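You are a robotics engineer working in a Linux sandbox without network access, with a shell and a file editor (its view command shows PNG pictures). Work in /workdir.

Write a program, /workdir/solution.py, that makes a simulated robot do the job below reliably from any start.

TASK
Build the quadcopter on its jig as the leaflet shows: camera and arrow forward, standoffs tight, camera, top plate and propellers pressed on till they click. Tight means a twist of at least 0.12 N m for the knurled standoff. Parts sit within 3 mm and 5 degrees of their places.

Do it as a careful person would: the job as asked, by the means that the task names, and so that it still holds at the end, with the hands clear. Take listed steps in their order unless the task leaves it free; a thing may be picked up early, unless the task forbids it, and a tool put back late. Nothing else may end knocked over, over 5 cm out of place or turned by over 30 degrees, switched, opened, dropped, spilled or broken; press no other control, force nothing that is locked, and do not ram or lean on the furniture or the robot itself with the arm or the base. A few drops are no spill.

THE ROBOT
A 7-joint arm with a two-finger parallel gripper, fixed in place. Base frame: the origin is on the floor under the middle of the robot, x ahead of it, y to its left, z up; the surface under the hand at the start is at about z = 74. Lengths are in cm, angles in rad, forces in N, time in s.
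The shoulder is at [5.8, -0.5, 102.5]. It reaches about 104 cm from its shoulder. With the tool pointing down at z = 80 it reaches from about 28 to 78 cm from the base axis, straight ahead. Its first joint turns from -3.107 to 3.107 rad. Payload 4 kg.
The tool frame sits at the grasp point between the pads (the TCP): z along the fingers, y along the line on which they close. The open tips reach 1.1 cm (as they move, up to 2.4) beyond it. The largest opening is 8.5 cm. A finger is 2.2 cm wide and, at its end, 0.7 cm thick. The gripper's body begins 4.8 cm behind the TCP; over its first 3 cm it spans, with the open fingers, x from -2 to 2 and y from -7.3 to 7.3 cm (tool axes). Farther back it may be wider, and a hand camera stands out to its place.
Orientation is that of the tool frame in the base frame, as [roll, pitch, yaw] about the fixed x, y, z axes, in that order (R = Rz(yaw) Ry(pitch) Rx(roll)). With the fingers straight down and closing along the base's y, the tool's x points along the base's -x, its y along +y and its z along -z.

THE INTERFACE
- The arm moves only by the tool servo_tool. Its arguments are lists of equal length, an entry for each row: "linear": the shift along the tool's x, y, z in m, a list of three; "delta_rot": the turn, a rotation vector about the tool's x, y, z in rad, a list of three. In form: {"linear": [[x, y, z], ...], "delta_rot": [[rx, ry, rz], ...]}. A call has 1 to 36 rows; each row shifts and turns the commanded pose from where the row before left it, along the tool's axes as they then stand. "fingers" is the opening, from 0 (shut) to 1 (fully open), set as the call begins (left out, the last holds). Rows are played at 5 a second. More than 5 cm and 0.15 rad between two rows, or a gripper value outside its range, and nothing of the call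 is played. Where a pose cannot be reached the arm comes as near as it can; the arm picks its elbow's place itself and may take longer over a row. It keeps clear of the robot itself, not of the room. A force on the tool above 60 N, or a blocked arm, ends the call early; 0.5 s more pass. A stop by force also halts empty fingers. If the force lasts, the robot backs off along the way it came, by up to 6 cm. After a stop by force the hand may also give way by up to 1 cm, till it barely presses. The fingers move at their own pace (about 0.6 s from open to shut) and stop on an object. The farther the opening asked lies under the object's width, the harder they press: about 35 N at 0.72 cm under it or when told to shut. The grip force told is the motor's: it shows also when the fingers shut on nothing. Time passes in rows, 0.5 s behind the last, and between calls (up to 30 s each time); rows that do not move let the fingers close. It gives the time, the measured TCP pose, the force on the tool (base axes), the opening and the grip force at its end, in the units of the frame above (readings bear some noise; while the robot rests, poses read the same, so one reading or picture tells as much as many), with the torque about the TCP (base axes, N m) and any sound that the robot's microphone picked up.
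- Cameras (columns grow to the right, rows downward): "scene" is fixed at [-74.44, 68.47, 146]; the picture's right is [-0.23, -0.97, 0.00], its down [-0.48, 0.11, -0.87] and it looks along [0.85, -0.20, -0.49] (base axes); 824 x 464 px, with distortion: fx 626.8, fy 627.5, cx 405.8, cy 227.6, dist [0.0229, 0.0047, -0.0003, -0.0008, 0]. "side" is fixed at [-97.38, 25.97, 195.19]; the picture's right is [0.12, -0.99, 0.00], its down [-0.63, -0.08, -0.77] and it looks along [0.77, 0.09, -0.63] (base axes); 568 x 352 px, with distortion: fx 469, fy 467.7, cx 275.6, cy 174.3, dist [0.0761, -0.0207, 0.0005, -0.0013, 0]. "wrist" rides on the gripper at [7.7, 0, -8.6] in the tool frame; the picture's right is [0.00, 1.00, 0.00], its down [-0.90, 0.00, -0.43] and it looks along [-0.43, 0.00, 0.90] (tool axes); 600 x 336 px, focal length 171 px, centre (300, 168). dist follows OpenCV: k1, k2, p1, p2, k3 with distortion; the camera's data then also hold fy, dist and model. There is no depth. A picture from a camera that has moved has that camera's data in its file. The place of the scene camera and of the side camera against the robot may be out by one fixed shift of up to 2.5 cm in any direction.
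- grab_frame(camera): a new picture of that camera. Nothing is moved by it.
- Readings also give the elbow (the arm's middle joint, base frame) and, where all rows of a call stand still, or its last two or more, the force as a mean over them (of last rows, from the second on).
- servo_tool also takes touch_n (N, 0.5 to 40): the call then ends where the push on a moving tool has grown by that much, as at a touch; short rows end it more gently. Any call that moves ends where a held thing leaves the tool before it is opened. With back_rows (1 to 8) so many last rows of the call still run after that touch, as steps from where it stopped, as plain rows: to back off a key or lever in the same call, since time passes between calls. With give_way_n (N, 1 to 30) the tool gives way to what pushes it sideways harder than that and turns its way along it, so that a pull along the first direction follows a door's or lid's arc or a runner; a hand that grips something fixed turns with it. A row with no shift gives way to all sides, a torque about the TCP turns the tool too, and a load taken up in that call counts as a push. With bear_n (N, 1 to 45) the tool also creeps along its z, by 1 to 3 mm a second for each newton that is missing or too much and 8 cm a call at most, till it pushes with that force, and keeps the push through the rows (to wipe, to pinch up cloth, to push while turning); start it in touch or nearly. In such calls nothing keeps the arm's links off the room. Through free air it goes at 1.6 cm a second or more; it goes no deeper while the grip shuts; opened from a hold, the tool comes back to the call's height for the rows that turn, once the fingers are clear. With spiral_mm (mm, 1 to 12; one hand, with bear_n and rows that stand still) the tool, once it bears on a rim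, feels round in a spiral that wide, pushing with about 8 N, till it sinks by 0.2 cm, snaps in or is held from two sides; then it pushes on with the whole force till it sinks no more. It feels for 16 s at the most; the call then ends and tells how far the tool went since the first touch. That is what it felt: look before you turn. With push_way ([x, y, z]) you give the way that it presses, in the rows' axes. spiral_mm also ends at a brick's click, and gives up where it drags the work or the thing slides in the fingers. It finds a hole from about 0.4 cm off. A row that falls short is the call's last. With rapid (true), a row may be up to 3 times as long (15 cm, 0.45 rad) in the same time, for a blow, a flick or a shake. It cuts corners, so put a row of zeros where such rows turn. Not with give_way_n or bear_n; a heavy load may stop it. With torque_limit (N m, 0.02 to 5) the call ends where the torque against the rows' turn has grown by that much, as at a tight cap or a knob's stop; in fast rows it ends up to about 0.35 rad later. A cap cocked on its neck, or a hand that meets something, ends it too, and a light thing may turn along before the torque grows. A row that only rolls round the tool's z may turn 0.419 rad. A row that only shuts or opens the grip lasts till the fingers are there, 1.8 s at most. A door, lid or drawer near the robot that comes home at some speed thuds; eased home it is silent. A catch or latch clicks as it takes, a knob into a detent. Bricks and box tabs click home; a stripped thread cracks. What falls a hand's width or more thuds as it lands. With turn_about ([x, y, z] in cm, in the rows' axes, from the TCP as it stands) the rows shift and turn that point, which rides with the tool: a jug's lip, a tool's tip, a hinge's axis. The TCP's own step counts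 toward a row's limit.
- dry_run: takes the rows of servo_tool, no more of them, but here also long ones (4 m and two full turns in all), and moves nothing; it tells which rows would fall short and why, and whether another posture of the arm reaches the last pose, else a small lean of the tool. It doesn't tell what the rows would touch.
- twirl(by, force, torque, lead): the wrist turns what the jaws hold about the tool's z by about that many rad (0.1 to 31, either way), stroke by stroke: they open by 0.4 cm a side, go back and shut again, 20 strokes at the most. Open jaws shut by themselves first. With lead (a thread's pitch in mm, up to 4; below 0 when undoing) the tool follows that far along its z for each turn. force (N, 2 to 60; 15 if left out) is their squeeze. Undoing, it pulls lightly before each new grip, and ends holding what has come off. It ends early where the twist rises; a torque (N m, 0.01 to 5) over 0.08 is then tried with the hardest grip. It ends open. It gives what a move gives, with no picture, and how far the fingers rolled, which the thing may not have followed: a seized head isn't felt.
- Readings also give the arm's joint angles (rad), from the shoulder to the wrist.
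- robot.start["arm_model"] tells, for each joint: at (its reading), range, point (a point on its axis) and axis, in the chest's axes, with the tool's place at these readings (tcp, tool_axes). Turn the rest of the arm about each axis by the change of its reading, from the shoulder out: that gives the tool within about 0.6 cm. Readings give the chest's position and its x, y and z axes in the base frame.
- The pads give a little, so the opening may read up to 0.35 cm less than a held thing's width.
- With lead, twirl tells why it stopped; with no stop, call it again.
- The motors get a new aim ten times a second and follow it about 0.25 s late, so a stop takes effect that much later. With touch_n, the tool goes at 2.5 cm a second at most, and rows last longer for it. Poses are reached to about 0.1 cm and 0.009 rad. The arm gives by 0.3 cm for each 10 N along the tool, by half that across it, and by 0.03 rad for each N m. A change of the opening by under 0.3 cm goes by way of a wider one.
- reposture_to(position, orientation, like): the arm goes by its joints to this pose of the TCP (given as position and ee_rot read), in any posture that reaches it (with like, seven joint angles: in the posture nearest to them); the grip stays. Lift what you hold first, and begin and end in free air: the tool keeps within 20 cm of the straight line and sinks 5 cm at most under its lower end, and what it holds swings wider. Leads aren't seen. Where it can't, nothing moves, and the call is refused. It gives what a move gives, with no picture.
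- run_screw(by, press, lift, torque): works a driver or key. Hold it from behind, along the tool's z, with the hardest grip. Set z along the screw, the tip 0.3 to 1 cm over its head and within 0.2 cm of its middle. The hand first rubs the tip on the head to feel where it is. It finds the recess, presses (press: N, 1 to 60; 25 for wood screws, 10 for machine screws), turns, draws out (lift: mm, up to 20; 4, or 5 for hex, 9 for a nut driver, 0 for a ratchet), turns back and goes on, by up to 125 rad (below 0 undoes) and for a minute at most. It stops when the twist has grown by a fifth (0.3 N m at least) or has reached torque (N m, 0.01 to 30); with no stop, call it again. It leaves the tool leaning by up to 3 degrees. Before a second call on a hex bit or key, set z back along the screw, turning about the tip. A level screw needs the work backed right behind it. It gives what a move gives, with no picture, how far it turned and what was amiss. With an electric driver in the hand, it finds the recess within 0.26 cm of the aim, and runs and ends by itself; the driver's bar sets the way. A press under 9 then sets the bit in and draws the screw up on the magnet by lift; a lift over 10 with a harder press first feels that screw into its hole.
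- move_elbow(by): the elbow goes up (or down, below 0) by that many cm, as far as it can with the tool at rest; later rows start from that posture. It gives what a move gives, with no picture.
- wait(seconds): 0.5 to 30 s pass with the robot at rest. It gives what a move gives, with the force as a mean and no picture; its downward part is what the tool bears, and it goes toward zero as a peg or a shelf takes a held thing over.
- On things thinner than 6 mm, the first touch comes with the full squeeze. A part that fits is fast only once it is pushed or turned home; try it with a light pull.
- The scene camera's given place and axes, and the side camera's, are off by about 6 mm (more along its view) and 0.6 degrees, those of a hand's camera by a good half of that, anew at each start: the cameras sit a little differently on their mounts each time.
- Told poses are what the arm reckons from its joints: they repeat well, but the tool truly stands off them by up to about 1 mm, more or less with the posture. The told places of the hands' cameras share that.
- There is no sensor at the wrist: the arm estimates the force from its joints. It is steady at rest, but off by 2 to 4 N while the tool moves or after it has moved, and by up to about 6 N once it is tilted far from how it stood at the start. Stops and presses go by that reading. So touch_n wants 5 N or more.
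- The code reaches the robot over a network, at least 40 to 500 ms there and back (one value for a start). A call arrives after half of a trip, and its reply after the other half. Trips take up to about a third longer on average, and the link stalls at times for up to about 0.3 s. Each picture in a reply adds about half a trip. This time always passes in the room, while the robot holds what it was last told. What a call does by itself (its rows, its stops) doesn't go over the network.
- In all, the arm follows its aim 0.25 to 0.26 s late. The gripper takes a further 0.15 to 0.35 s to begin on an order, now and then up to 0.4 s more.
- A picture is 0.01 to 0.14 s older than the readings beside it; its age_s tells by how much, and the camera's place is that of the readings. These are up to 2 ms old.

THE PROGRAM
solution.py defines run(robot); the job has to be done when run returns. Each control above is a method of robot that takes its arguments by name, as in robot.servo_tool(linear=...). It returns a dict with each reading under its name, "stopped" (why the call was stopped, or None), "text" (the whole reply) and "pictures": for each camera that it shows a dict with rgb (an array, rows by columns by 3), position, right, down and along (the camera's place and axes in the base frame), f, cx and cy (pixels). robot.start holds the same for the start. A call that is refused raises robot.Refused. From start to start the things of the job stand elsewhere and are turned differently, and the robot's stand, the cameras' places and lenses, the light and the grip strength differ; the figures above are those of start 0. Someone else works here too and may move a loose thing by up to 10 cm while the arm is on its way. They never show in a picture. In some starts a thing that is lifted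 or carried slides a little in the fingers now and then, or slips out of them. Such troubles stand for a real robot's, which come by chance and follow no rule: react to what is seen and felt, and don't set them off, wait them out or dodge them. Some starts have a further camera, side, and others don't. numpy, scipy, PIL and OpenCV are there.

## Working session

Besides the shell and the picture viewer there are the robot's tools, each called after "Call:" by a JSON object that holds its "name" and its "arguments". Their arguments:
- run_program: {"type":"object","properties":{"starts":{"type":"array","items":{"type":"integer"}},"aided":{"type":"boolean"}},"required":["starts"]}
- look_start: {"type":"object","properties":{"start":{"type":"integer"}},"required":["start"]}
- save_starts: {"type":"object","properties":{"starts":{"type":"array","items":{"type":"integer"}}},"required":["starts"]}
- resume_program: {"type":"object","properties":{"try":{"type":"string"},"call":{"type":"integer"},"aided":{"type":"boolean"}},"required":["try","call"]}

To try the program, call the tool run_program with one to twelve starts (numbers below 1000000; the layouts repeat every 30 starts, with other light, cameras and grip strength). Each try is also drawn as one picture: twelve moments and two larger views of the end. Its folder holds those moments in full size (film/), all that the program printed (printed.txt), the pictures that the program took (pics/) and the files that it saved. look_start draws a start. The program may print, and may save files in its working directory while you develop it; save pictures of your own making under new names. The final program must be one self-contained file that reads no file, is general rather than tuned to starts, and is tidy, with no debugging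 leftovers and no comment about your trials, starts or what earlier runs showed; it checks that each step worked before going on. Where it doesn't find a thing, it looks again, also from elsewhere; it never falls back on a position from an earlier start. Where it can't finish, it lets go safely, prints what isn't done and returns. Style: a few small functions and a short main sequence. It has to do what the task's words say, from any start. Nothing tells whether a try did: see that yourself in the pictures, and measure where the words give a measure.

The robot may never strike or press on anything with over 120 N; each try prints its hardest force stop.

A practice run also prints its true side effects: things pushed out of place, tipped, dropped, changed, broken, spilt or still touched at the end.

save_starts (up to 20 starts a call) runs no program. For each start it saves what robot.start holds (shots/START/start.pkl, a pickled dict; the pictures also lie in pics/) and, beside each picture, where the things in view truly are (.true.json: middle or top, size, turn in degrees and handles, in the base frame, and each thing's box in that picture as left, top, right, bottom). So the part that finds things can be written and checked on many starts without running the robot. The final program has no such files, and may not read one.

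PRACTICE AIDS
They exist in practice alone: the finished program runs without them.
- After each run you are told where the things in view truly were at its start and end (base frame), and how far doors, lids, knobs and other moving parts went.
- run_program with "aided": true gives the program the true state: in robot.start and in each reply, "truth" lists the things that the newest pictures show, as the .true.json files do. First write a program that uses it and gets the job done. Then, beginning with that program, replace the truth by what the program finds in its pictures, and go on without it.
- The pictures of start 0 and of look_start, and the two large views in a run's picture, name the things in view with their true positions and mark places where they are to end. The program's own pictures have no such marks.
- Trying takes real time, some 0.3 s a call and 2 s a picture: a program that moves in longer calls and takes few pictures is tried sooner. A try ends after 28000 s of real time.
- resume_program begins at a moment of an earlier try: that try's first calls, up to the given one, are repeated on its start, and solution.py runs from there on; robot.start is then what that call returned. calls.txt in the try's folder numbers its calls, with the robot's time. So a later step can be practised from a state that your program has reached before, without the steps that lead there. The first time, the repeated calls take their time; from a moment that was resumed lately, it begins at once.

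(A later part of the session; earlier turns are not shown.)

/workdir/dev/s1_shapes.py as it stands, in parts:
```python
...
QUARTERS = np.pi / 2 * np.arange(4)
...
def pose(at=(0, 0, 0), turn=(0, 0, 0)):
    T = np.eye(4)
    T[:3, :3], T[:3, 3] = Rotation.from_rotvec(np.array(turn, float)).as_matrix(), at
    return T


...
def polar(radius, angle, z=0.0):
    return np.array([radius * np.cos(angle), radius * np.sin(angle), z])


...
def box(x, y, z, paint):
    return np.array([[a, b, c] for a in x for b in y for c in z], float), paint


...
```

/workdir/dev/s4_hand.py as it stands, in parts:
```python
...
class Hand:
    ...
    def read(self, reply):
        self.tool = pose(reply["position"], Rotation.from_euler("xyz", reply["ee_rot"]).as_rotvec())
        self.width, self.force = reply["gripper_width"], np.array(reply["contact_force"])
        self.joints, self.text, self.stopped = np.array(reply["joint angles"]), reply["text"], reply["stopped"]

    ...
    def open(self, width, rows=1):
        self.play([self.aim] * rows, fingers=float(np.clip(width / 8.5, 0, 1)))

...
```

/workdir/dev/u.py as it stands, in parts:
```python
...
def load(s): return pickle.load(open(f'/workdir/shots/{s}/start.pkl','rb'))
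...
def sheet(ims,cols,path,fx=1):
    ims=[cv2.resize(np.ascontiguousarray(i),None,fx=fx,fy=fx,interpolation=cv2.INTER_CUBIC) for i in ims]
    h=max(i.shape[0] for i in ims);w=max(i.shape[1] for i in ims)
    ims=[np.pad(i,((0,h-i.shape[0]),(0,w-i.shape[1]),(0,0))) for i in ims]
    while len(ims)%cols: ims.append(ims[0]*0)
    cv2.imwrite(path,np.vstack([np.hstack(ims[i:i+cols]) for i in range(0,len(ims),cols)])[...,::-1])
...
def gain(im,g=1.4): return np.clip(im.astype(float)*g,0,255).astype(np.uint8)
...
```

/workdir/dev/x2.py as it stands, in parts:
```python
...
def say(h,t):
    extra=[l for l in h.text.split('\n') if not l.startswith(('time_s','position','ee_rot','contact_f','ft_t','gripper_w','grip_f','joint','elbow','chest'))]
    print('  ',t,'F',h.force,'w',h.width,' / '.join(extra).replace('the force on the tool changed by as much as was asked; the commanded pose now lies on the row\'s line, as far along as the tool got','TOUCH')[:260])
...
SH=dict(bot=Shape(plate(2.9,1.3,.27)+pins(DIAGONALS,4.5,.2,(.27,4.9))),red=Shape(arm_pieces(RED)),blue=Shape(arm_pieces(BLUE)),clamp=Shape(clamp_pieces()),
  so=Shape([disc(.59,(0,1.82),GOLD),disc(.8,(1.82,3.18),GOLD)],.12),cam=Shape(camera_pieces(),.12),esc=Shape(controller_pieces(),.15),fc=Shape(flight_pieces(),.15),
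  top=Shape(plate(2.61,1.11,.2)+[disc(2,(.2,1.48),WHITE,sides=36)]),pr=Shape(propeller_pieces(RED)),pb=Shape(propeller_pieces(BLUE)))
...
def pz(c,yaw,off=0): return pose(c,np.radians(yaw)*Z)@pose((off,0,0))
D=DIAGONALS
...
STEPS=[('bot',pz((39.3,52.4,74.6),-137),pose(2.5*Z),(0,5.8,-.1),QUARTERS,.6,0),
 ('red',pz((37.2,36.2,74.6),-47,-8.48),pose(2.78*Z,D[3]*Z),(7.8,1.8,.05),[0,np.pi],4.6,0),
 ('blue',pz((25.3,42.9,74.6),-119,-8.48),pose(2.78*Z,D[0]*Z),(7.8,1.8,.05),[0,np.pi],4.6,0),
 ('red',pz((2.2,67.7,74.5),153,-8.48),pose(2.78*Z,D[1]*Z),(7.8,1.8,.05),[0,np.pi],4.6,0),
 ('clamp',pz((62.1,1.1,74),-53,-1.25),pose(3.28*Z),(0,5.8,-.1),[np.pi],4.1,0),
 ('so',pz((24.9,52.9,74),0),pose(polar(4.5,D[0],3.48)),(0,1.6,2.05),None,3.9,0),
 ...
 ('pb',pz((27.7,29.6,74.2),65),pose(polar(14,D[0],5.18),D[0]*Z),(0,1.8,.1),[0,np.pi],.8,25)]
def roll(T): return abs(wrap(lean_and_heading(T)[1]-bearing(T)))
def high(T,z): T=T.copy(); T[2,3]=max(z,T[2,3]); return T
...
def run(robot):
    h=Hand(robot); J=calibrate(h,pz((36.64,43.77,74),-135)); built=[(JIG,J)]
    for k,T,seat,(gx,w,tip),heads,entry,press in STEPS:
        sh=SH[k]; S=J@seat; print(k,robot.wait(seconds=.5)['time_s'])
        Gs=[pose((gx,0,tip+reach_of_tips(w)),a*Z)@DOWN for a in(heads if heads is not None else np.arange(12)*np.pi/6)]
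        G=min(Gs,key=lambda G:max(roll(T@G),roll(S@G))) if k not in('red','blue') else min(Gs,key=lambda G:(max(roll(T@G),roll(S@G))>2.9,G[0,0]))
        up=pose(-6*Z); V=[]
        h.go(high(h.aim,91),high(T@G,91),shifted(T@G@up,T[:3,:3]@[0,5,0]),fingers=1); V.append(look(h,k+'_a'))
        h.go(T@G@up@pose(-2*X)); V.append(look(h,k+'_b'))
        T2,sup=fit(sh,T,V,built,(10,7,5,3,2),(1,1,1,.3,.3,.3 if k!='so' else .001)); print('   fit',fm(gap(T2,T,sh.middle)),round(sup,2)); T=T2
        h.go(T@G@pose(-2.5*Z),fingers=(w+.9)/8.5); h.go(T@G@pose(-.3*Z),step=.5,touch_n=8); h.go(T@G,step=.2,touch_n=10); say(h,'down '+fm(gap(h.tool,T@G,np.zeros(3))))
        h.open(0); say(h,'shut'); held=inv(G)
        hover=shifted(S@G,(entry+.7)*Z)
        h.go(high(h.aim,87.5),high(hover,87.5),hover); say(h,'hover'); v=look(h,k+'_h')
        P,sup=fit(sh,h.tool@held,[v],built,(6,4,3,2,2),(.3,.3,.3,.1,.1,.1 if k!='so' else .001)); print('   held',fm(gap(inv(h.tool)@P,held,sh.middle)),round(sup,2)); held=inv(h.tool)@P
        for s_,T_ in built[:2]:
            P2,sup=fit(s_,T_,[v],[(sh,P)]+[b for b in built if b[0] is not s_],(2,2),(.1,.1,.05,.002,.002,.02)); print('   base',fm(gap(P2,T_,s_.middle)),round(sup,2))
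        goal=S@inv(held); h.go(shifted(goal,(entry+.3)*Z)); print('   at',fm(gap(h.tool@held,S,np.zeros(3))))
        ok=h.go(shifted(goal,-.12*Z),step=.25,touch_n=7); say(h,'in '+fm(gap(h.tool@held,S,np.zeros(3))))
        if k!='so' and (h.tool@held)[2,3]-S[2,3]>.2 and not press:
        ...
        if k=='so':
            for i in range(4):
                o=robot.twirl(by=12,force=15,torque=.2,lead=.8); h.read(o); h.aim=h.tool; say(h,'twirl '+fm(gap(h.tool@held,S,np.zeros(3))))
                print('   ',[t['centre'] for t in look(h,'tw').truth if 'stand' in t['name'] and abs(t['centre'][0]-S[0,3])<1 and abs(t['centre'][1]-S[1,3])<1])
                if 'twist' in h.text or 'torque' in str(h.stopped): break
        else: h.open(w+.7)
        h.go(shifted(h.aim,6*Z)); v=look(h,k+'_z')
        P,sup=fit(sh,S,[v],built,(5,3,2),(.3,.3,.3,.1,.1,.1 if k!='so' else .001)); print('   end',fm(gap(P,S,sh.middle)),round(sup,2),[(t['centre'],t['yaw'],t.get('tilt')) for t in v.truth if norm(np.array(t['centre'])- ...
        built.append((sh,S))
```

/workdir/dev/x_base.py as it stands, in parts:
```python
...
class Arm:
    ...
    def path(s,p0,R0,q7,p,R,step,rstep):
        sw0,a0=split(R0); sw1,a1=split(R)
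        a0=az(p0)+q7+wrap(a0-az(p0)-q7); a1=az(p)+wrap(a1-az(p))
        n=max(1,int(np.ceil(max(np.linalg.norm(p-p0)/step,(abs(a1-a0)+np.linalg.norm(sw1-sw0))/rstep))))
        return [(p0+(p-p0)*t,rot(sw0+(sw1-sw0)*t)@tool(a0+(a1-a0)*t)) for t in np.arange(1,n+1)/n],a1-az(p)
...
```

Call:
{"name": "run_program", "arguments": {"starts": [22], "aided": true}}

```text
start 22: the program ran to its end; ended at 446 s after 233 calls; force stops 0; side effects: none; picture: runs/008_start22/film.png
truly, at the start (base frame, cm): studded bottom plate middle [39.3, 52.4, 77.0], turned -137.0 degrees; red motor arm middle [37.2, 36.2, 76.2], turned -47.0 degrees; blue motor arm middle [25.3, 42.9, 76.2], turned -119.0 degrees; red motor arm middle [2.2, 67.7, 76.1], turned 153.0 degrees; blue motor arm middle [14.5, 76.6, 76.4], turned 138.0 degrees; clamp plate middle [62.1, 1.1, 75.1], turned 37.0 degrees; blue speed controller board middle [43.9, 25.0, 75.6], turned -45.0 degrees; green flight controller board middle [49.0, 31.5, 74.4], turned -68.0 degrees; knurled standoff middle [24.9, 52.9, 75.6], turned 120.0 degrees; knurled standoff middle [-5.4, 66.3, 75.6], turned -139.0 degrees; knurled standoff middle [28.6, 77.9, 75.6], turned -111.0 degrees; knurled standoff middle [15.5, 60.4, 76.1], turned -121.0 degrees; orange nose camera middle [77.7, 21.4, 75.1], turned 67.0 degrees; antenna top plate middle [60.6, 14.7, 74.9], turned -83.0 degrees; red propeller middle [-3.1, 58.0, 74.8], turned -40.0 degrees; blue propeller middle [27.7, 29.6, 75.0], turned 65.0 degrees
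truly, at the end (base frame, cm): studded bottom plate middle [29.5, 36.7, 77.0], turned -5.0 degrees; red motor arm middle [41.2, 40.6, 76.2], turned -152.0 degrees; blue motor arm middle [25.3, 42.9, 76.2], turned -119.0 degrees; red motor arm middle [2.2, 67.7, 76.1], turned 153.0 degrees; blue motor arm middle [14.5, 76.6, 76.4], turned 138.0 degrees; clamp plate middle [64.6, 2.8, 75.1], turned 36.0 degrees; blue speed controller board middle [37.0, 44.8, 77.5], turned -42.0 degrees; green flight controller board middle [37.2, 42.9, 77.9], turned -54.0 degrees; knurled standoff middle [38.7, 38.9, 76.2], turned 34.0 degrees; knurled standoff middle [-5.4, 66.3, 75.6], turned -139.0 degrees; knurled standoff middle [28.6, 77.9, 75.6], turned -111.0 degrees; knurled standoff middle [41.1, 43.7, 76.2], turned -39.0 degrees; orange nose camera middle [77.7, 21.4, 75.1], turned 67.0 degrees; antenna top plate middle [36.9, 43.6, 79.3], turned -140.0 degrees; red propeller middle [22.7, 43.8, 77.6], turned 180.0 degrees; blue propeller middle [36.8, 29.8, 77.6], turned -90.0 degrees
2 -3.8 -0.6] 0.71
   down [ 0.5 -0.1  0.1  0.1 -0.2  0.1] F [-0.4 -0.3  0.9] w 4.6 
   shut F [-1.3  0.7  1.3] w 3.69 mean force: [-1.16, 0.52, 1.44]
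   hover F [-1.3  1.4  0.9] w 3.69 
   held [ 0.2 -0.8 -0.4 -0.9 -5.4 -0.1] 0.67
   base [-0.2 -0.2  0.   0.  -0.   0.1] 0.74
   base [ 0. -0.  0. -0. -0. -0.] 0.01
   at [ 0.6  0.2 15.8 -0.  -0.1 -0. ]
   in [ 1.2  0.1  5.9 -0.2 -0.1 -0. ] F [-0.1  0.8  2.1] w 3.69 stopped in row 7: TOUCH
   spiral [-0.6  4.5  4.3 -0.  -0.5  0.8] F [-2.3  2.6  8.3] w 3.69 mean force: [-1.01, 1.2, 8.3] / the tool went since the first touch: [-0.22, 0.31, -0.14]
   end [ 4.1 -4.1 -5.9  9.7  3.2 -4. ] 0.73 [([37.1, 43.2, 78.0], -49.0, 12)]
top 357.5
   fit [-0.8  0.5 -1.2 -0.1  0.   0.5] 0.93
   down [ 0.6 -0.3  0.  -0.1  0.2  0.2] F [-0.3  0.8  0.4] w 4.91 
   shut F [0.3 0.4 0.3] w 3.95 mean force: [0.2, 0.42, 0.28]
   hover F [-1.6 -0.6  0.5] w 3.95 
   held [-0.5 -1.3  0.9 -1.5  0.1 -0.4] 0.56
   base [-0.3 -0.1  0.1  0.  -0.   0.1] 0.73
   base [ 0.  0.  0.  0.  0. -0.] 0.0
   at [ 0.9 -0.5 10.  -0.3 -0.1 -0.1]
   in [ 0.8 -0.2 -0.9 -0.3 -0.1 -0. ] F [-0.3  0.5  1.1] w 3.95 
   press [  1.3   2.3 -21.8   0.7  -0.2  -0. ] F [-3.4 -3.7 24.8] w 3.95 mean force: [-2.5, -1.83, 14.06]
   end [ 1.  -1.7  0.3 -1.5  3.4  1.6] 0.08 []
pr 386.2
   fit [ 0.5  0.3 -0.6  0.3  0.2  0.3] 0.93
   down [-0.4  0.2  0.6 -0.1  0.2  0.1] F [0.1 0.3 0.1] w 2.73 
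   shut F [-1.2  0.5  0.6] w 1.79 mean force: [-0.94, 0.62, 0.11]
   hover F [-1.4  0.7  0.3] w 1.79 
   held [-0.6 -1.6  0.6 -0.  -0.6 -0.2] 0.8
   base [-0.2  0.2  0.1  0.   0.   0.1] 0.36
   base [ 0.  0.  0.  0. -0. -0.] 0.0
   at [-0.4  0.6 12.2  0.3 -0.2 -0.1]
   in [ 0.1  0.1 -1.1  0.2 -0.2 -0.1] F [0.1 0.8 0.7] w 1.79 
   press [  0.1   1.  -24.5   0.3  -0.   -0.1] F [-2.3 -4.2 23.9] w 1.79 mean force: [-1.49, -2.21, 13.74]
   end [ 0.5  0.1 -1.7  3.4 -2.4  1.5] 0.22 []
pb 417.2
   fit [ -0.6  -2.8   0.2  -4.1 -11.9  -0. ] 0.84
   down [-1.5  1.   5.4  0.1  0.2  0.1] F [-0.5  1.8  1.3] w 2.76 stopped in row 3: TOUCH
   shut F [0.  0.5 0.2] w 1.79 mean force: [0.04, 1.0, 0.52]
   hover F [-0.9  0.8  0.7] w 1.79 
   held [-2.8 -0.8  1.6 -4.1  2.1 -0.5] 0.84
   base [-0. -0. -0.  0. -0.  0.] 0.14
   base [ 0. -0. -0.  0. -0.  0.] 0.0
   at [ 0.3 -0.4 10.7 -0.2  0.   0. ]
   in [ 0.4 -0.2 -0.7 -0.2 -0.1  0.1] F [0.3 1.2 0.6] w 1.79 
   press [  1.6   1.  -20.1   0.2   0.2   0. ] F [-6.3 -3.2 23.8] w 1.79 mean force: [-3.94, -1.76, 14.9]
   end [ 0.7 -0.6 -4.5 -3.   8.7  1. ] 0.53 []
```

```bash
cd /workdir; head -62 runs/008_start22/printed.txt | cut -c1-250
```

```text
jig [36.65 43.78 73.98] [-2.3000e-03 -1.3000e-03 -2.3546e+00] [-0.321  0.382 -0.523] [0.0086 0.0063 0.0015]
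bot 19.5
   fit [-0.7  0.8 -1.2 -0.  -0.2  0.2] 0.82
   down [-0.8 -0.2 -0.6 -0.1  0.2 -0. ] F [-1.2  0.1 -0.1] w 6.71 
   shut F [-0.8  2.2  2.6] w 5.8 mean force: [-1.24, 1.28, 2.08]
   hover F [0.  0.6 0.1] w 5.8 
   held [ 0.5 -0.9  1.2  0.2 -0.4  0.2] 0.58
   base [-0.3 -0.1 -0.1  0.  -0.   0. ] 0.71
   at [-1.  -0.1  9.1 -0.1  0.4 -0.2]
   in [-0.5 -0.3 -0.2  0.2  0.1 -0.2] F [-0.9  0.4  0.9] w 5.8 
   end [-0.4  0.2 -1.  -0.5 -0.2  0.1] 0.78 [([36.7, 43.7, 78.9], -135.0, 0)]
red 44.2
   fit [-0.1 -0.1 -0.4  0.6  0.3 -0.1] 0.87
   down [-0.3 -0.1 -0.8  0.   0.4  0. ] F [ 0.8 -1.7  2.6] w 2.68 
   shut F [-1.2  2.9 -0.5] w 1.87 mean force: [0.13, 0.27, 0.93]
   hover F [-0.8  1.7 -0.9] w 1.87 
   held [-1.3 -1.2  0.3  0.3 -1.2  0.2] 0.64
   base [-0.2  0.  -0.1 -0.  -0.   0. ] 0.82
   base [ 0. -0.  0. -0. -0. -0.] 0.01
   at [-0.2 -0.6 48.   0.2  0.2 -0.2]
   in [ 1.1 -0.  -1.1  0.1  0.3 -0.2] F [-1.2  1.   1.3] w 1.87 
   end [ 2.7  0.8 -1.4  0.9  1.7 -0.5] 0.8 [([28.3, 43.8, 78.3], 180.0, 1)]
blue 73.6
   fit [-0.2  0.7  0.1 -0.9 -0.8 -0.2] 0.75
   down [-0.2  1.4 27.9 -0.1  0.   0.1] F [-0.9  0.   2.7] w 2.73 stopped in row 5: TOUCH
   shut F [-0.9  1.3  0.6] w 2.73 mean force: [-0.65, 0.85, 0.3]
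   hover F [-0.5  1.  -0.6] w 2.73 
   held [-0.6 -2.1 -0.6 -0.2 -2.1  0.7] 0.06
   base [-0.3 -0.4 -0.  -0.  -0.  -0. ] 0.49
   base [ 0. -0.  0. -0. -0. -0.] 0.0
   at [ 0.5 -0.  48.7  0.1  0.  -0.1]
   in [-0.1 -0.8 -1.9  0.   0.  -0.1] F [-2.   1.2  0. ] w 2.73 
   end [ 0.3 -0.1  0.   0.1 -0.2  0.8] 0.0 []
red 98.7
   fit [ 0.9  0.9 -0.7 -2.1 -3.3 -0.5] 0.78
   down [-0.2  0.2  9.3 -0.   0.   0.3] F [-0.3  1.2  0.7] w 2.76 stopped in row 5: TOUCH
   shut F [-0.4  1.7 -0.4] w 0.0 mean force: [-0.3, 1.69, -0.16]
   hover F [-0.5  1.2  0. ] w 0.0 
   held [ 0.  -0.1  0.   0.1  0.3 -2. ] 0.05
   base [ 0.  -0.2  0.   0.   0.   0.1] 0.51
   base [-0.1  0.   0.   0.   0.  -0.1] 0.01
   at [-1.4 -1.1 48.8  0.1  0.1 -0.2]
   in [ 1.   1.2 -1.5  0.1  0.1 -0.2] F [-2.3  0.   1.4] w 0.0 
   end [-0.4 -2.1 -0.2 -1.5  1.7  2.3] 0.02 []
clamp 131.0
   fit [-0.4  0.4 -0.9  0.   0.2  0.5] 0.95
   down [-0.1  0.2 -0.4 -0.   0.2  0.1] F [-1.1  1.3  0.1] w 6.71 
   shut F [-1.8 -0.2  5.8] w 0.0 mean force: [-1.17, 0.64, 3.52] / stopped in row 1: the held thing left the tool; the commanded pose is now the measured one
   hover F [ 0.  -0.1  0.4] w 0.0 stopped in row 3: the held thing left the tool; the commanded pose is now the measured one
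   held [-0.   0.4 -0.   0.4  1.1  0.1] 0.03
   base [ 0.  0.  0.  0.  0. -0.] 0.0
   base [ 0.  0.  0.  0.  0. -0.] 0.0
   at [-0.3 -1.1 45.1  0.1  0.  -0.1]
   in [ 0.4  0.2 -0.   0.1  0.  -0.1] F [-1.7  0.6 -0.1] w 0.0 
   end [-0.1 -1.1  0.8 -2.5  1.  -0.4] 0.05 []
so 160.3
   fit [ 0.6  0.1 -1.7 -1.7 -0.8 -0. ] 0.84
   down [ 0.7 -0.5  0.9  0.   0.2  0.2] F [-0.8  0.1 -0.1] w 2.52 
   shut F [-1.2  1.   0.9] w 1.61 mean force: [-1.05, 1.19, 0.63]
   hover F [-0.4  2.1  0. ] w 1.61 
   held [-0.3 -1.7 -0.2 -0.8  2.   0. ] 0.73
   base [-0.2 -0.  -0.  -0.  -0.  -0.1] 0.45
```

```bash
cd /workdir; cat >> dev/u.py <<'E'
import glob,os
def VS(run,lo,hi,cols=4,path='/tmp/a.png',box=(130,20,470,300),fx=1.4,only=None):
    L=[]
    for f in sorted(glob.glob(f'/workdir/runs/{run}*/v*.pkl')):
        n=os.path.basename(f)[:-4]
        if (only is None and lo<=int(n[1:4])<=hi) or (only and int(n[1:4]) in only):
            im=np.ascontiguousarray(gain(np.array(pickle.load(open(f,'rb'))[0]['rgb']),1.4)[box[1]:box[3],box[0]:box[2]]); cv2.putText(im,n,(3,12),0,.45,(255,0,255),1); L.append(im)
    sheet(L,cols,path,fx)
E
cd dev; python3 -c "
from u import *
VS('008',6,17)"
```

```text
(no output)
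```

View /tmp/a.png

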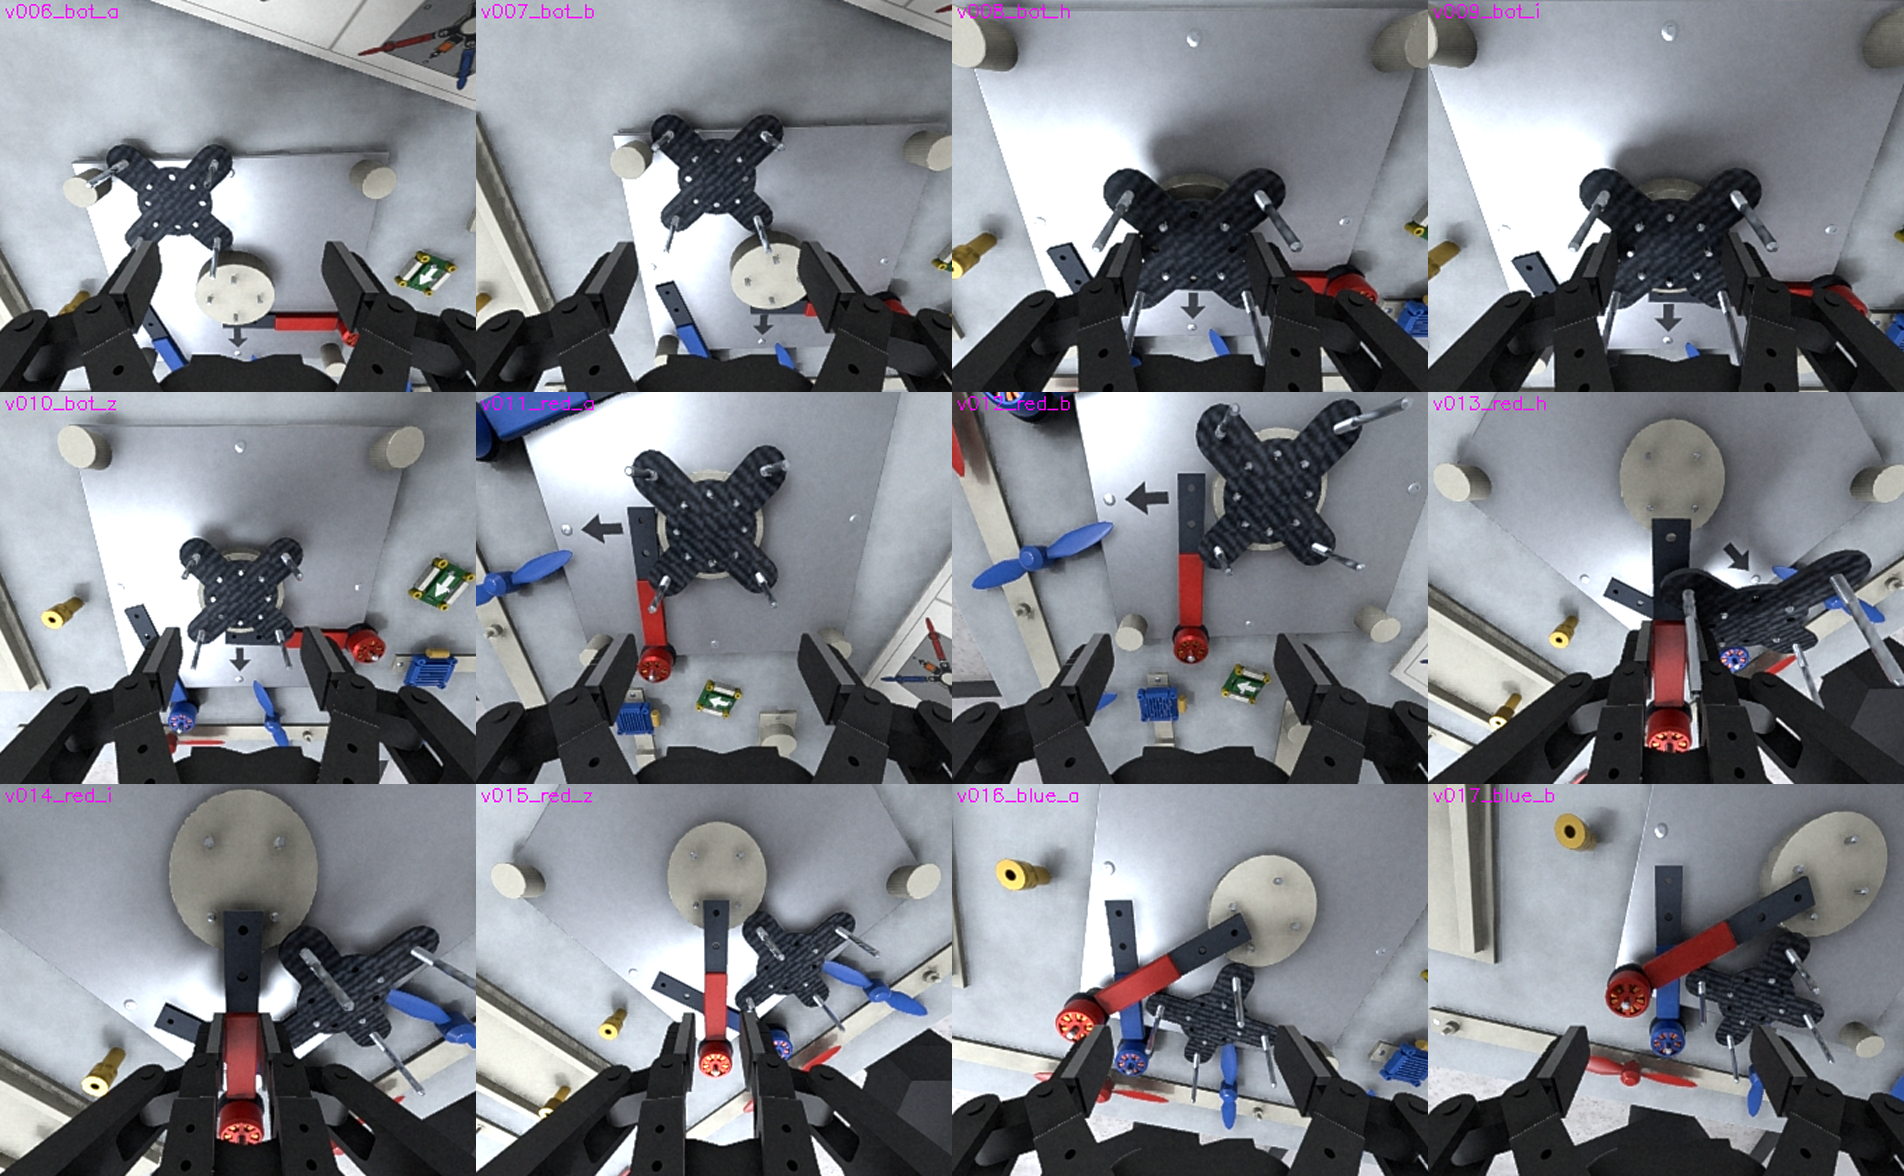

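```bash
cd /workdir/dev
sed -n 62,85p ../runs/008_start22/printed.txt | cut -c1-330
python3 - <<'E'
s=open('x2.py').read()
a=s.index("STEPS=["); b=s.index("def roll")
s=s[:a]+'''STEPS=[('red',pz((37.2,36.2,74.6),-47,-8.48),pose((-15.5,-8.5,0),np.pi/2*Z),(9.5,1.8,.05),[0,np.pi],1,0),
 ('bot',pz((39.3,52.4,74.6),-137),pose(2.5*Z),(3.18,6.75,2.0),[np.pi],.6,0),
 ('blue',pz((25.3,42.9,74.6),-119,-8.48),pose(2.78*Z,D[0]*Z),(7.8,1.8,.05),[0,np.pi],4.6,0),
 ('red',None,pose(2.78*Z,D[3]*Z),(7.8,1.8,.05),[0,np.pi],4.6,0),
 ('red',pz((2.2,67.7,74.5),153,-8.48),pose(2.78*Z,D[1]*Z),(10.5,1.8,.05),[0,np.pi],4.6,0),
 ('clamp',pz((62.1,1.1,74),-53,-1.25),pose(3.28*Z),(1.3,3.3,.7),[np.pi],4.1,0),
 ('so',pz((24.9,52.9,74),0),pose(polar(4.5,D[0],3.48)),(0,1.6,2.05),None,3.9,0),
 ('so',pz((15.5,60.4,74.5),0),pose(polar(4.5,D[1],3.48)),(0,1.6,2.05),None,3.9,0),
 ('esc',pz((43.9,25,75.2),-135,.4),pose(3.48*Z),(0,3.7,.1),[np.pi],2,0),
 ('fc',pz((49,31.5,74),-158),pose(4.28*Z),(0,3.7,.1),[np.pi],1.2,0),
 ('top',pz((60.6,14.7,74),-83),pose(6.68*Z),(0,4,.35),QUARTERS,.7,25),
 ('pr',pz((-3.1,58,74),-40),pose(polar(14,D[3],5.18),D[3]*Z),(0,1.8,.1),[0,np.pi],.8,25)]
'''+s[b:]
s=s.replace("sh=SH[k]; S=J@seat;","sh=SH[k]; S=J@seat; T=J@STEPS[0][2] if T is None else T;")
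s=s.replace("built.append((sh,S))","built+=[(sh,S)]*(entry!=1)")
s=s.replace("h.open(0); say(h,'shut');","h.open(0,4); say(h,'shut');")
open('x2.py','w').write(s)
E
cat s1_shapes.py s2_parts.py s3_sight.py s4_hand.py x2.py > ../solution.py
python3 -c "
from u import *
VS('008',0,0,only=[21,22,23,26,27,28,30,33])"
```

```text
   base [-0.2 -0.  -0.  -0.  -0.  -0.1] 0.45
   base [ 0. -0. -0. -0. -0.  0.] 0.0
   at [-0.3  0.5 41.7  0.4 -0.3  0.1]
   in [-0.1  0.7 -1.9  0.   0.   0.1] F [-0.8  1.2  1.6] w 1.61 
   twirl [-0.8  0.6 -5.2  1.4 -0.7 39.9] F [-1.7  2.2  0.3] w 0.0 mean force: [-1.53, 1.69, 0.46] / fingers rolled: 2.443 / strokes: 2 / stopped: the grip shut on nothing
    []
   twirl [-0.9  0.7 -5.2  1.5 -0.6 39.9] F [-1.6  1.2 -0.2] w 0.0 mean force: [-1.39, 1.44, -0.09] / fingers rolled: 0.0 / strokes: 0 / stopped: the jaws are shut, and hold nothing
    []
   twirl [-0.9  0.6 -5.2  1.4 -0.6 39.9] F [-1.7  1.1  0. ] w 0.0 mean force: [-1.71, 1.32, -0.01] / fingers rolled: 0.0 / strokes: 0 / stopped: the jaws are shut, and hold nothing
    []
   twirl [-0.9  0.6 -5.2  1.4 -0.6 39.9] F [-0.9  1.1  0.3] w 0.0 mean force: [-1.41, 1.15, 0.25] / fingers rolled: 0.0 / strokes: 0 / stopped: the jaws are shut, and hold nothing
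    []
   end [ 0.2  0.1 -0.1 -0.5 -0.1 -0. ] 0.0 []
so 218.2
   fit [ 0.7  0.1 -0.9 -1.5 -0.7 -0. ] 0.88
   down [-0.3  0.4  0.4 -0.3 -0.1 -0. ] F [ 0.3 -0.1  0.7] w 2.47 
   shut F [ 0.8 -0.6  0.1] w 1.51 mean force: [0.36, -0.29, 0.33]
   hover F [-1.8  0.4  1.1] w 1.48 
   held [-0.9 -1.7 -0.4 -0.6  0.7  0. ] 0.65
   base [-0.1 -0.2 -0.  -0.   0.  -0. ] 0.39
   base [-0.2  0.   0.  -0.   0.  -0.1] 0.1
   at [ 0.3 -0.3 41.6  0.1 -0.1  0. ]
   in [-1.4  0.5 -1.7 -0.  -0.1  0. ] F [-1.4  0.7  0. ] w 1.48 
   twirl [-2.2 -0.5 -4.7  0.6 -0.4 49.8] F [-1.3  0.8  0.1] w 0.0 mean force: [-0.96, 0.94, 0.18] / fingers rolled: 2.269 / strokes: 2 / stopped: the grip shut on nothing
```

View /tmp/a.png

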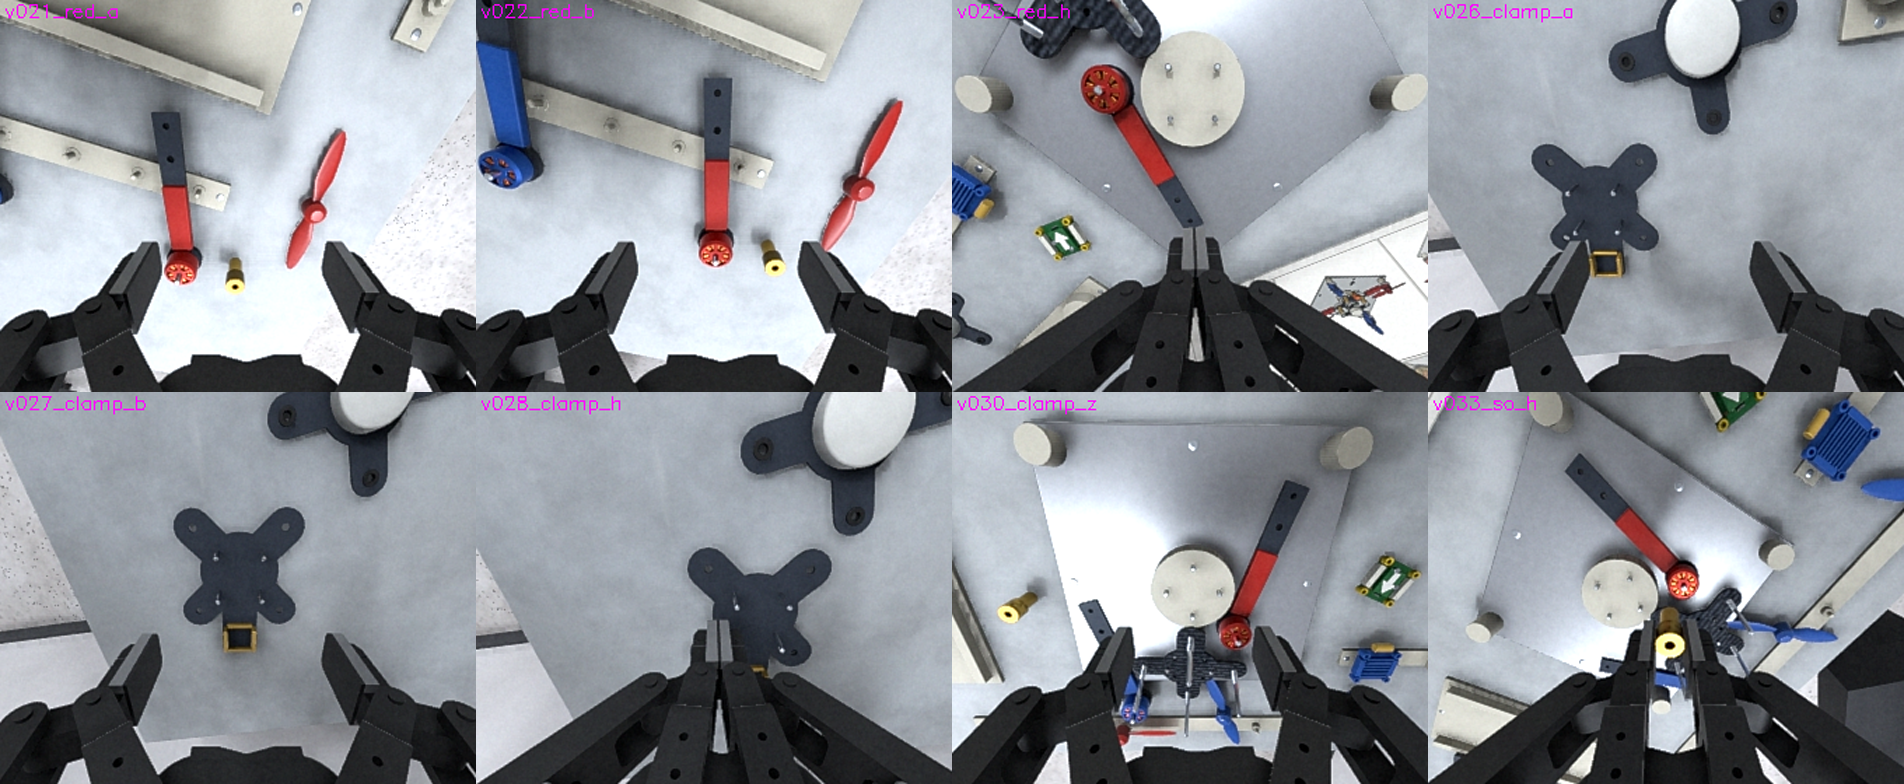

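Call:
{"name": "run_program", "arguments": {"starts": [22], "aided": true}}

```text
start 22: the program ran to its end; ended at 743 s after 230 calls; force stops 0; side effects: none; picture: runs/009_start22/film.png
truly, at the start (base frame, cm): studded bottom plate middle [39.3, 52.4, 77.0], turned -137.0 degrees; red motor arm middle [37.2, 36.2, 76.2], turned -47.0 degrees; blue motor arm middle [25.3, 42.9, 76.2], turned -119.0 degrees; red motor arm middle [2.2, 67.7, 76.1], turned 153.0 degrees; blue motor arm middle [14.5, 76.6, 76.4], turned 138.0 degrees; clamp plate middle [62.1, 1.1, 75.1], turned 37.0 degrees; blue speed controller board middle [43.9, 25.0, 75.6], turned -45.0 degrees; green flight controller board middle [49.0, 31.5, 74.4], turned -68.0 degrees; knurled standoff middle [24.9, 52.9, 75.6], turned 120.0 degrees; knurled standoff middle [-5.4, 66.3, 75.6], turned -139.0 degrees; knurled standoff middle [28.6, 77.9, 75.6], turned -111.0 degrees; knurled standoff middle [15.5, 60.4, 76.1], turned -121.0 degrees; orange nose camera middle [77.7, 21.4, 75.1], turned 67.0 degrees; antenna top plate middle [60.6, 14.7, 74.9], turned -83.0 degrees; red propeller middle [-3.1, 58.0, 74.8], turned -40.0 degrees; blue propeller middle [27.7, 29.6, 75.0], turned 65.0 degrees
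truly, at the end (base frame, cm): studded bottom plate middle [36.6, 43.7, 79.0], turned -135.0 degrees; red motor arm middle [28.1, 43.7, 78.4], turned -180.0 degrees; blue motor arm middle [25.3, 42.9, 76.2], turned -119.0 degrees; red motor arm middle [45.1, 43.7, 78.4], turned 0.0 degrees; blue motor arm middle [14.5, 76.6, 76.4], turned 138.0 degrees; clamp plate middle [35.7, 42.7, 78.5], turned -45.0 degrees; blue speed controller board middle [36.9, 43.9, 78.1], turned -45.0 degrees; green flight controller board middle [36.6, 43.6, 78.9], turned -45.0 degrees; knurled standoff middle [36.6, 39.2, 79.0], turned 138.0 degrees; knurled standoff middle [-5.4, 66.3, 75.6], turned -139.0 degrees; knurled standoff middle [28.6, 77.9, 75.6], turned -111.0 degrees; knurled standoff middle [41.1, 43.7, 79.2], turned 81.0 degrees; orange nose camera middle [77.7, 21.4, 75.1], turned 67.0 degrees; antenna top plate middle [36.9, 44.0, 82.3], turned -136.0 degrees; red propeller middle [22.6, 43.7, 80.1], turned -180.0 degrees; blue propeller middle [27.7, 29.6, 75.0], turned 65.0 degrees
 6.19] / the tool went since the first touch: [-0.06, -0.19, -2.1] / stopped in row 3: it sank and bears again, or is held from two sides; the commanded pose is now the measured one
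   end [-0.5 -1.6  1.5  2.   0.8 -0. ] 0.76 [([36.6, 43.7, 79.0], -135.0, 0), ([36.9, 43.9, 78.1], -45.0, 3)]
fc 658.4
   fit [-0.6  1.2 -0.7  1.5 -3.7 -0.2] 0.7
   down [ 0.4  0.2 -0.2  0.1  0.   0.2] F [-0.7  1.6  0.7] w 4.6 
   shut F [-1.3  1.2  3. ] w 3.69 mean force: [-1.0, 0.95, 2.23]
   hover F [-1.8  0.   1. ] w 3.69 
   held [-0.1 -1.2 -0.2 -0.2 -2.7  0.2] 0.65
   base [-0.1 -0.1 -0.1 -0.  -0.   0.1] 0.61
   base [-0.1 -0.   0.   0.   0.   0.1] 0.05
   at [ 0.6 -0.2 15.   0.1 -0.  -0. ]
   in [ 0.2  0.7 15.   0.1 -0.  -0. ] F [-1.6 -0.3  1.5] w 3.69 stopped in row 3: TOUCH
   spiral [-0.9 -1.6  2.9  1.2 -0.9 -0.4] F [-2.4  0.8  1.4] w 3.69 mean force: [0.06, 0.25, 7.62] / the tool went since the first touch: [-0.17, -0.26, -1.19] / stopped in row 3: it sank and bears again, or is held from two sides; the commanded pose is now the measured one
   end [-0.8 -1.   2.8  2.2  0.5 -0.2] 0.81 [([36.6, 43.7, 79.0], -135.0, 0), ([36.9, 43.9, 78.1], -45.0, 3), ([36.6, 43.6, 78.9], -45.0, 3)]
top 688.5
   fit [-0.8  0.6 -1.  -0.  -0.   0.5] 0.93
   down [ 0.5  0.5  0.5 -0.1 -0.1  0.1] F [-0.4  0.7  1.2] w 4.91 
   shut F [-1.2  0.3  4.3] w 3.95 mean force: [-0.85, 0.44, 2.8]
   hover F [-0.4  0.7 -0.2] w 3.95 
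   held [-1.8 -0.8  0.7 -1.6 -0.2 -0.4] 0.64
   base [-0.2 -0.2  0.   0.  -0.   0.1] 0.63
   base [ 0.  0.  0.  0. -0.  0.] 0.0
   at [-0.1  0.3  9.7 -0.2 -0.1 -0.1]
   in [ 0.3  0.1  7.2 -0.2 -0.1 -0.1] F [-1.2  0.1  1.4] w 3.95 stopped in row 4: TOUCH
   press [ 1.1  1.3  6.1 -0.3 -0.7 -0.3] F [-5.7 -4.8 24.5] w 3.95 mean force: [-5.08, -4.11, 21.28]
   end [ 2.2  2.5  5.4 -0.2 -0.5 -1.2] 0.76 [([36.9, 44.0, 82.3], -136.0, 0)]
pr 715.3
   fit [ 0.6  0.5 -0.3  0.1  0.4  0.3] 0.94
   down [ 0.1  0.6 -0.1 -0.1  0.2 -0. ] F [-1.3  0.6  1.5] w 2.73 
   shut F [0.  0.1 1. ] w 1.79 mean force: [-0.36, 0.39, 0.99]
   hover F [0.3 2.2 1.2] w 1.79 
   held [ 0.8 -2.  -1.3 -1.3 -0.3 -0.2] 0.75
   base [-0.2  0.3  0.1 -0.  -0.  -0. ] 0.67
   base [-0.2 -0.1 -0.  -0.   0.   0. ] 0.38
   at [-0.6  0.1 10.6  0.2  0.1 -0.4]
   in [-0.3  0.5  9.4  0.1  0.1 -0.4] F [-0.5  1.6  2.4] w 1.79 stopped in row 4: TOUCH
   press [ 0.3  0.9 -0.8 -0.1  0.1 -0.4] F [-1.6 -3.4 25.1] w 1.79 mean force: [-1.79, -2.02, 19.24]
   end [ 0.2  0.5  1.9 -3.   0.1  0.1] 0.74 [([22.6, 43.7, 80.1], -180.0, 0)]
```

```bash
cd /workdir; grep -v '   base' runs/009_start22/printed.txt | sed -n 9,92p | sed 's/mean force: \[[^]]*\]//; s/; the commanded pose is now the measured one//' | cut -c1-260
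```

```text
   in [-0.1 -0.1 -0.7  0.1 -0.4  0.3] F [-0.9  0.6  1.3] w 1.85 
   end [ 0.1  0.4 -0.2  0.2  1.3 -0.1] 0.83 [([47.6, 54.8, 75.6], -45.0, 0)]
bot 48.4
   fit [-0.7  1.  -0.9 -0.  -0.5  0.2] 0.86
   down [-0.1 -0.7 -0.4  0.1 -0.   0.2] F [-0.6  0.6  0.4] w 7.64 
   shut F [-0.5  0.1 -0.2] w 6.76 
   hover F [-1.   0.6  0.1] w 6.76 
   held [ 0.3 -0.8 -0.1  0.  -0.2  0.7] 0.81
   at [-0.1  0.   9.6  0.2 -0.2 -0. ]
   in [-0.2 -0.2 -0.   0.1 -0.1 -0. ] F [-3.4  0.   3.1] w 6.76 
   end [-0.3 -0.2 -1.1 -0.1 -0.7  0.2] 0.83 [([36.7, 43.7, 78.9], -135.0, 0)]
blue 71.8
   fit [-0.2  0.7 -0.5 -0.9 -0.4 -0.2] 0.8
   down [-0.   0.9 21.3  0.1  0.6  0.2] F [0.4 0.5 1.2] w 2.68 stopped in row 5: TOUCH
   shut F [-0.8  1.4  0.3] w 0.0 
   hover F [-1.2  1.3  1.1] w 0.0 
   held [-0.1  0.3  0.4 -0.2 -1.7 -1.2] 0.14
   at [ 0.9 -1.  49.9 -0.  -0.6 -0.4]
   in [-0.1 -1.7 -1.  -0.1 -0.6 -0.3] F [-0.2  1.6  0.7] w 0.0 
   end [-0.6  0.4 -0.2  1.4  0.6 -1.1] 0.02 []
red 96.7
   fit [ 0.2  0.4 -0.9 -0.6  1.4 -0.1] 0.77
   down [ 0.3 -0.3  0.3 -0.1 -0.2 -0.1] F [-1.3 -0.3  1.7] w 2.68 
   shut F [0.1 1.6 3.4] w 1.87 
   hover F [0.4 0.5 0.9] w 1.87 
   held [-0.6 -1.8  0.8 -1.2 -0.8  0.1] 0.8
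   at [ 0.2 -0.9 49.3 -0.1  0.1 -0.1]
   in [-0.   0.4 -1.6 -0.1  0.3 -0.1] F [-2.2  0.9  3. ] w 1.87 
   end [ 0.2  0.5 -1.6  0.5  0.7 -0.4] 0.83 [([28.2, 43.7, 78.4], 180.0, 0)]
red 125.8
   fit [ 0.5  1.2 -0.4 -3.2 -4.  -0.4] 0.75
   down [-0.2  0.1 -0.  -0.   0.1  0.2] F [-0.5  1.  -0.2] w 2.76 
   shut F [-1.   0.7  0.1] w 1.87 
   hover F [-0.9  0.4  1. ] w 1.87 
   held [ 1.9  0.2  2.5 -0.7 -0.7 -0.8] 0.78
   at [-1.7 -1.1 47.8  0.   0.2  0.5]
   in [-0.8 -1.6 -1.1 -0.4  0.2 -0.1] F [-1.6 -1.2  1.5] w 1.85 
   end [ 1.4 -0.3 -0.2 -0.5  1.3  0.2] 0.87 [([45.2, 43.7, 78.4], 0.0, 0)]
clamp 156.7
   fit [-0.6  0.3 -0.9  0.1  0.2  0.5] 0.94
   down [ 0.1 -0.9  0.8  0.1 -0.  -0.3] F [-1.1  1.1  1.1] w 4.24 
   shut F [-1.4  1.1  0.8] w 3.35 
   hover F [-0.6  1.7 -0.6] w 3.35 
   held [ 0.8 -1.3  1.   0.1 -0.1 -0.2] 0.86
   at [ 0.1 -0.5 43.8 -0.1  0.2 -0.2]
   in [ 0.1 -0.3 -0.6 -0.1  0.2 -0.2] F [-1.   1.3  3.4] w 3.35 
   end [ 0.2  0.2 -0.8 -0.8 -0.8 -0.1] 0.69 [([35.8, 42.8, 78.4], -45.0, 0)]
so 184.2
   fit [ 0.6 -0.5 -2.7 -1.6  0.1  0. ] 0.85
   down [ 0.4 -0.   0.1 -0.3 -0.3 -0.2] F [-0.5 -0.4  0. ] w 2.52 
   shut F [-1.3 -0.3  2.1] w 1.61 
   hover F [-2.3  1.5  0.4] w 1.61 
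   held [-1.4 -1.4 -1.4 -1.1  2.1  0. ] 0.74
   at [-0.6 -0.  42.2 -0.3 -0.1  0.3]
   in [-0.7 -0.1  4.2 -0.2 -0.2  0.2] F [-1.4  0.5  0.8] w 1.61 stopped in row 18: TOUCH
   twirl [-2.6 -0.1  4.7  1.6 -0.6 32.6] F [-1.9  1.7  0.5] w 2.47  / fingers rolled: 12.008 / strokes: 6
    [[36.7, 39.2, 79.5]]
   twirl [   0.4   -1.6    4.2   -2.9    3.8 -115. ] F [-1.6  0.1  0.4] w 2.47  / fingers rolled: 12.008 / strokes: 5
    [[36.6, 39.2, 79.3]]
   twirl [ -0.3   0.1   5.7  -1.7   2.6 -82.7] F [-1.1  1.6  0.3] w 2.29  / fingers rolled: 12.008 / strokes: 5
    [[36.6, 39.2, 79.2]]
   twirl [ -1.1   1.    6.2  -0.5   1.8 -50.3] F [-0.3  0.9  1.3] w 2.29  / fingers rolled: 12.008 / strokes: 5
    [[36.6, 39.2, 79.0]]
   end [-0.3 -0.2  0.1  0.3 -0.3  0. ] 0.78 [([36.6, 39.2, 79.0], 138.0, 0)]
so 434.0
   fit [ 1.   0.2 -1.4 -0.8 -0.5 -0. ] 0.93
   down [ 0.2 -0.   0.  -0.2 -0.1 -0. ] F [-1.2  1.6  0.4] w 2.47 
   shut F [-0.6  1.6  0.6] w 1.48 
   hover F [-0.3  0.6  1. ] w 1.48 
   held [-1.4 -1.5 -0.8 -0.4  0.7 -0. ] 0.58
   at [ 0.1 -0.6 41.6 -0.1 -0.   0. ]
   in [-0.1  0.1  5.  -0.1 -0.2  0. ] F [-0.4  0.8  1.7] w 1.48 stopped in row 18: TOUCH
   twirl [-2.7  0.2  4.9  0.9  0.2 32. ] F [-1.6  0.2  0.1] w 2.29  / fingers rolled: 12.008 / strokes: 6
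    [[41.1, 43.7, 79.5]]
   twirl [   0.9   -0.8    3.9   -1.     1.5 -115.2] F [0.3 1.8 1.6] w 2.29  / fingers rolled: 12.008 / strokes: 5
    [[41.1, 43.7, 79.3]]
   twirl [-2.5 -0.6  3.4  0.8 -0.3 26.8] F [-0.1  0.1  0.6] w 2.29  / fingers rolled: 6.842 / strokes: 6 / stopped: the twist at the wrist rose to the torque asked for
    [[41.1, 43.7, 79.2]]
   end [-1.7 -1.3  0.4 -2.4  0.2 -0. ] 0.66 [([41.1, 43.7, 79.2], 81.0, 0)]
esc 631.5
   fit [-0.6  0.3 -1.2 -0.5  1.1  0.4] 0.79
   down [ 0.6 -0.4  0.4  0.  -0.2 -0.2] F [-1.1  0.8  0.8] w 4.6 
   shut F [-1.3  0.8  0.6] w 3.69 
   hover F [-1.3  0.6  0.8] w 3.69 
```

```bash
cd /workdir; grep -v '   base' runs/009_start22/printed.txt | sed -n 93,98p | sed 's/mean force: \[[^]]*\]//; s/; the commanded pose is now the measured one//' | cut -c1-260; ls runs/009_start22/*.pkl | sed 's/.*\///; s/.pkl//' | tr '\n' ' '; cd dev; python3 -c "
from u import *
VS('009',0,0,only=[17,18,33,34,35,39,44,56,57,58,62,63,67,68,72,73],box=(150,40,450,280),fx=1.6)"
```

```text
   held [ 0.7 -1.1 -1.9  0.1  1.2 -0.1] 0.8
   at [ 0.1 -0.2 23.6  0.  -0.4  0.1]
   in [ 0.3 -0.  23.5  0.1 -0.3  0.1] F [-1.3  0.4  1.6] w 3.69 stopped in row 3: TOUCH
   spiral [-0.  -1.   2.8  1.9 -0.4 -0.2] F [-0.1 -0.6  3.2] w 3.69  / the tool went since the first touch: [-0.06, -0.19, -2.1] / stopped in row 3: it sank and bears again, or is held from two sides
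   end [-0.5 -1.6  1.5  2.   0.8 -0. ] 0.76 [([36.6, 43.7, 79.0], -135.0, 0), ([36.9, 43.9, 78.1], -45.0, 3)]
fc 658.4
v001_jig v002_jig v003_jig v004_jig v005_jig v006_red_a v007_red_b v008_red_h v009_red_i v010_red_z v011_bot_a v012_bot_b v013_bot_h v014_bot_i v015_bot_z v016_blue_a v017_blue_b v018_blue_h v019_blue_i v020_blue_z v021_red_a v022_red_b v023_red_h v024_red_i v025_red_z v026_red_a v027_red_b v028_red_h v029_red_i v030_red_z v031_clamp_a v032_clamp_b v033_clamp_h v034_clamp_i v035_clamp_z v036_so_a v037_so_b v038_so_h v039_so_i v040_tw v041_tw v042_tw v043_tw v044_so_z v045_so_a v046_so_b v047_so_h v048_so_i v049_tw v050_tw v051_tw v052_so_z v053_esc_a v054_esc_b v055_esc_h v056_esc_i v057_esc_z v058_fc_a v059_fc_b v060_fc_h v061_fc_i v062_fc_z v063_top_a v064_top_b v065_top_h v066_top_i v067_top_z v068_pr_a v069_pr_b v070_pr_h v071_pr_i v072_pr_z 
```

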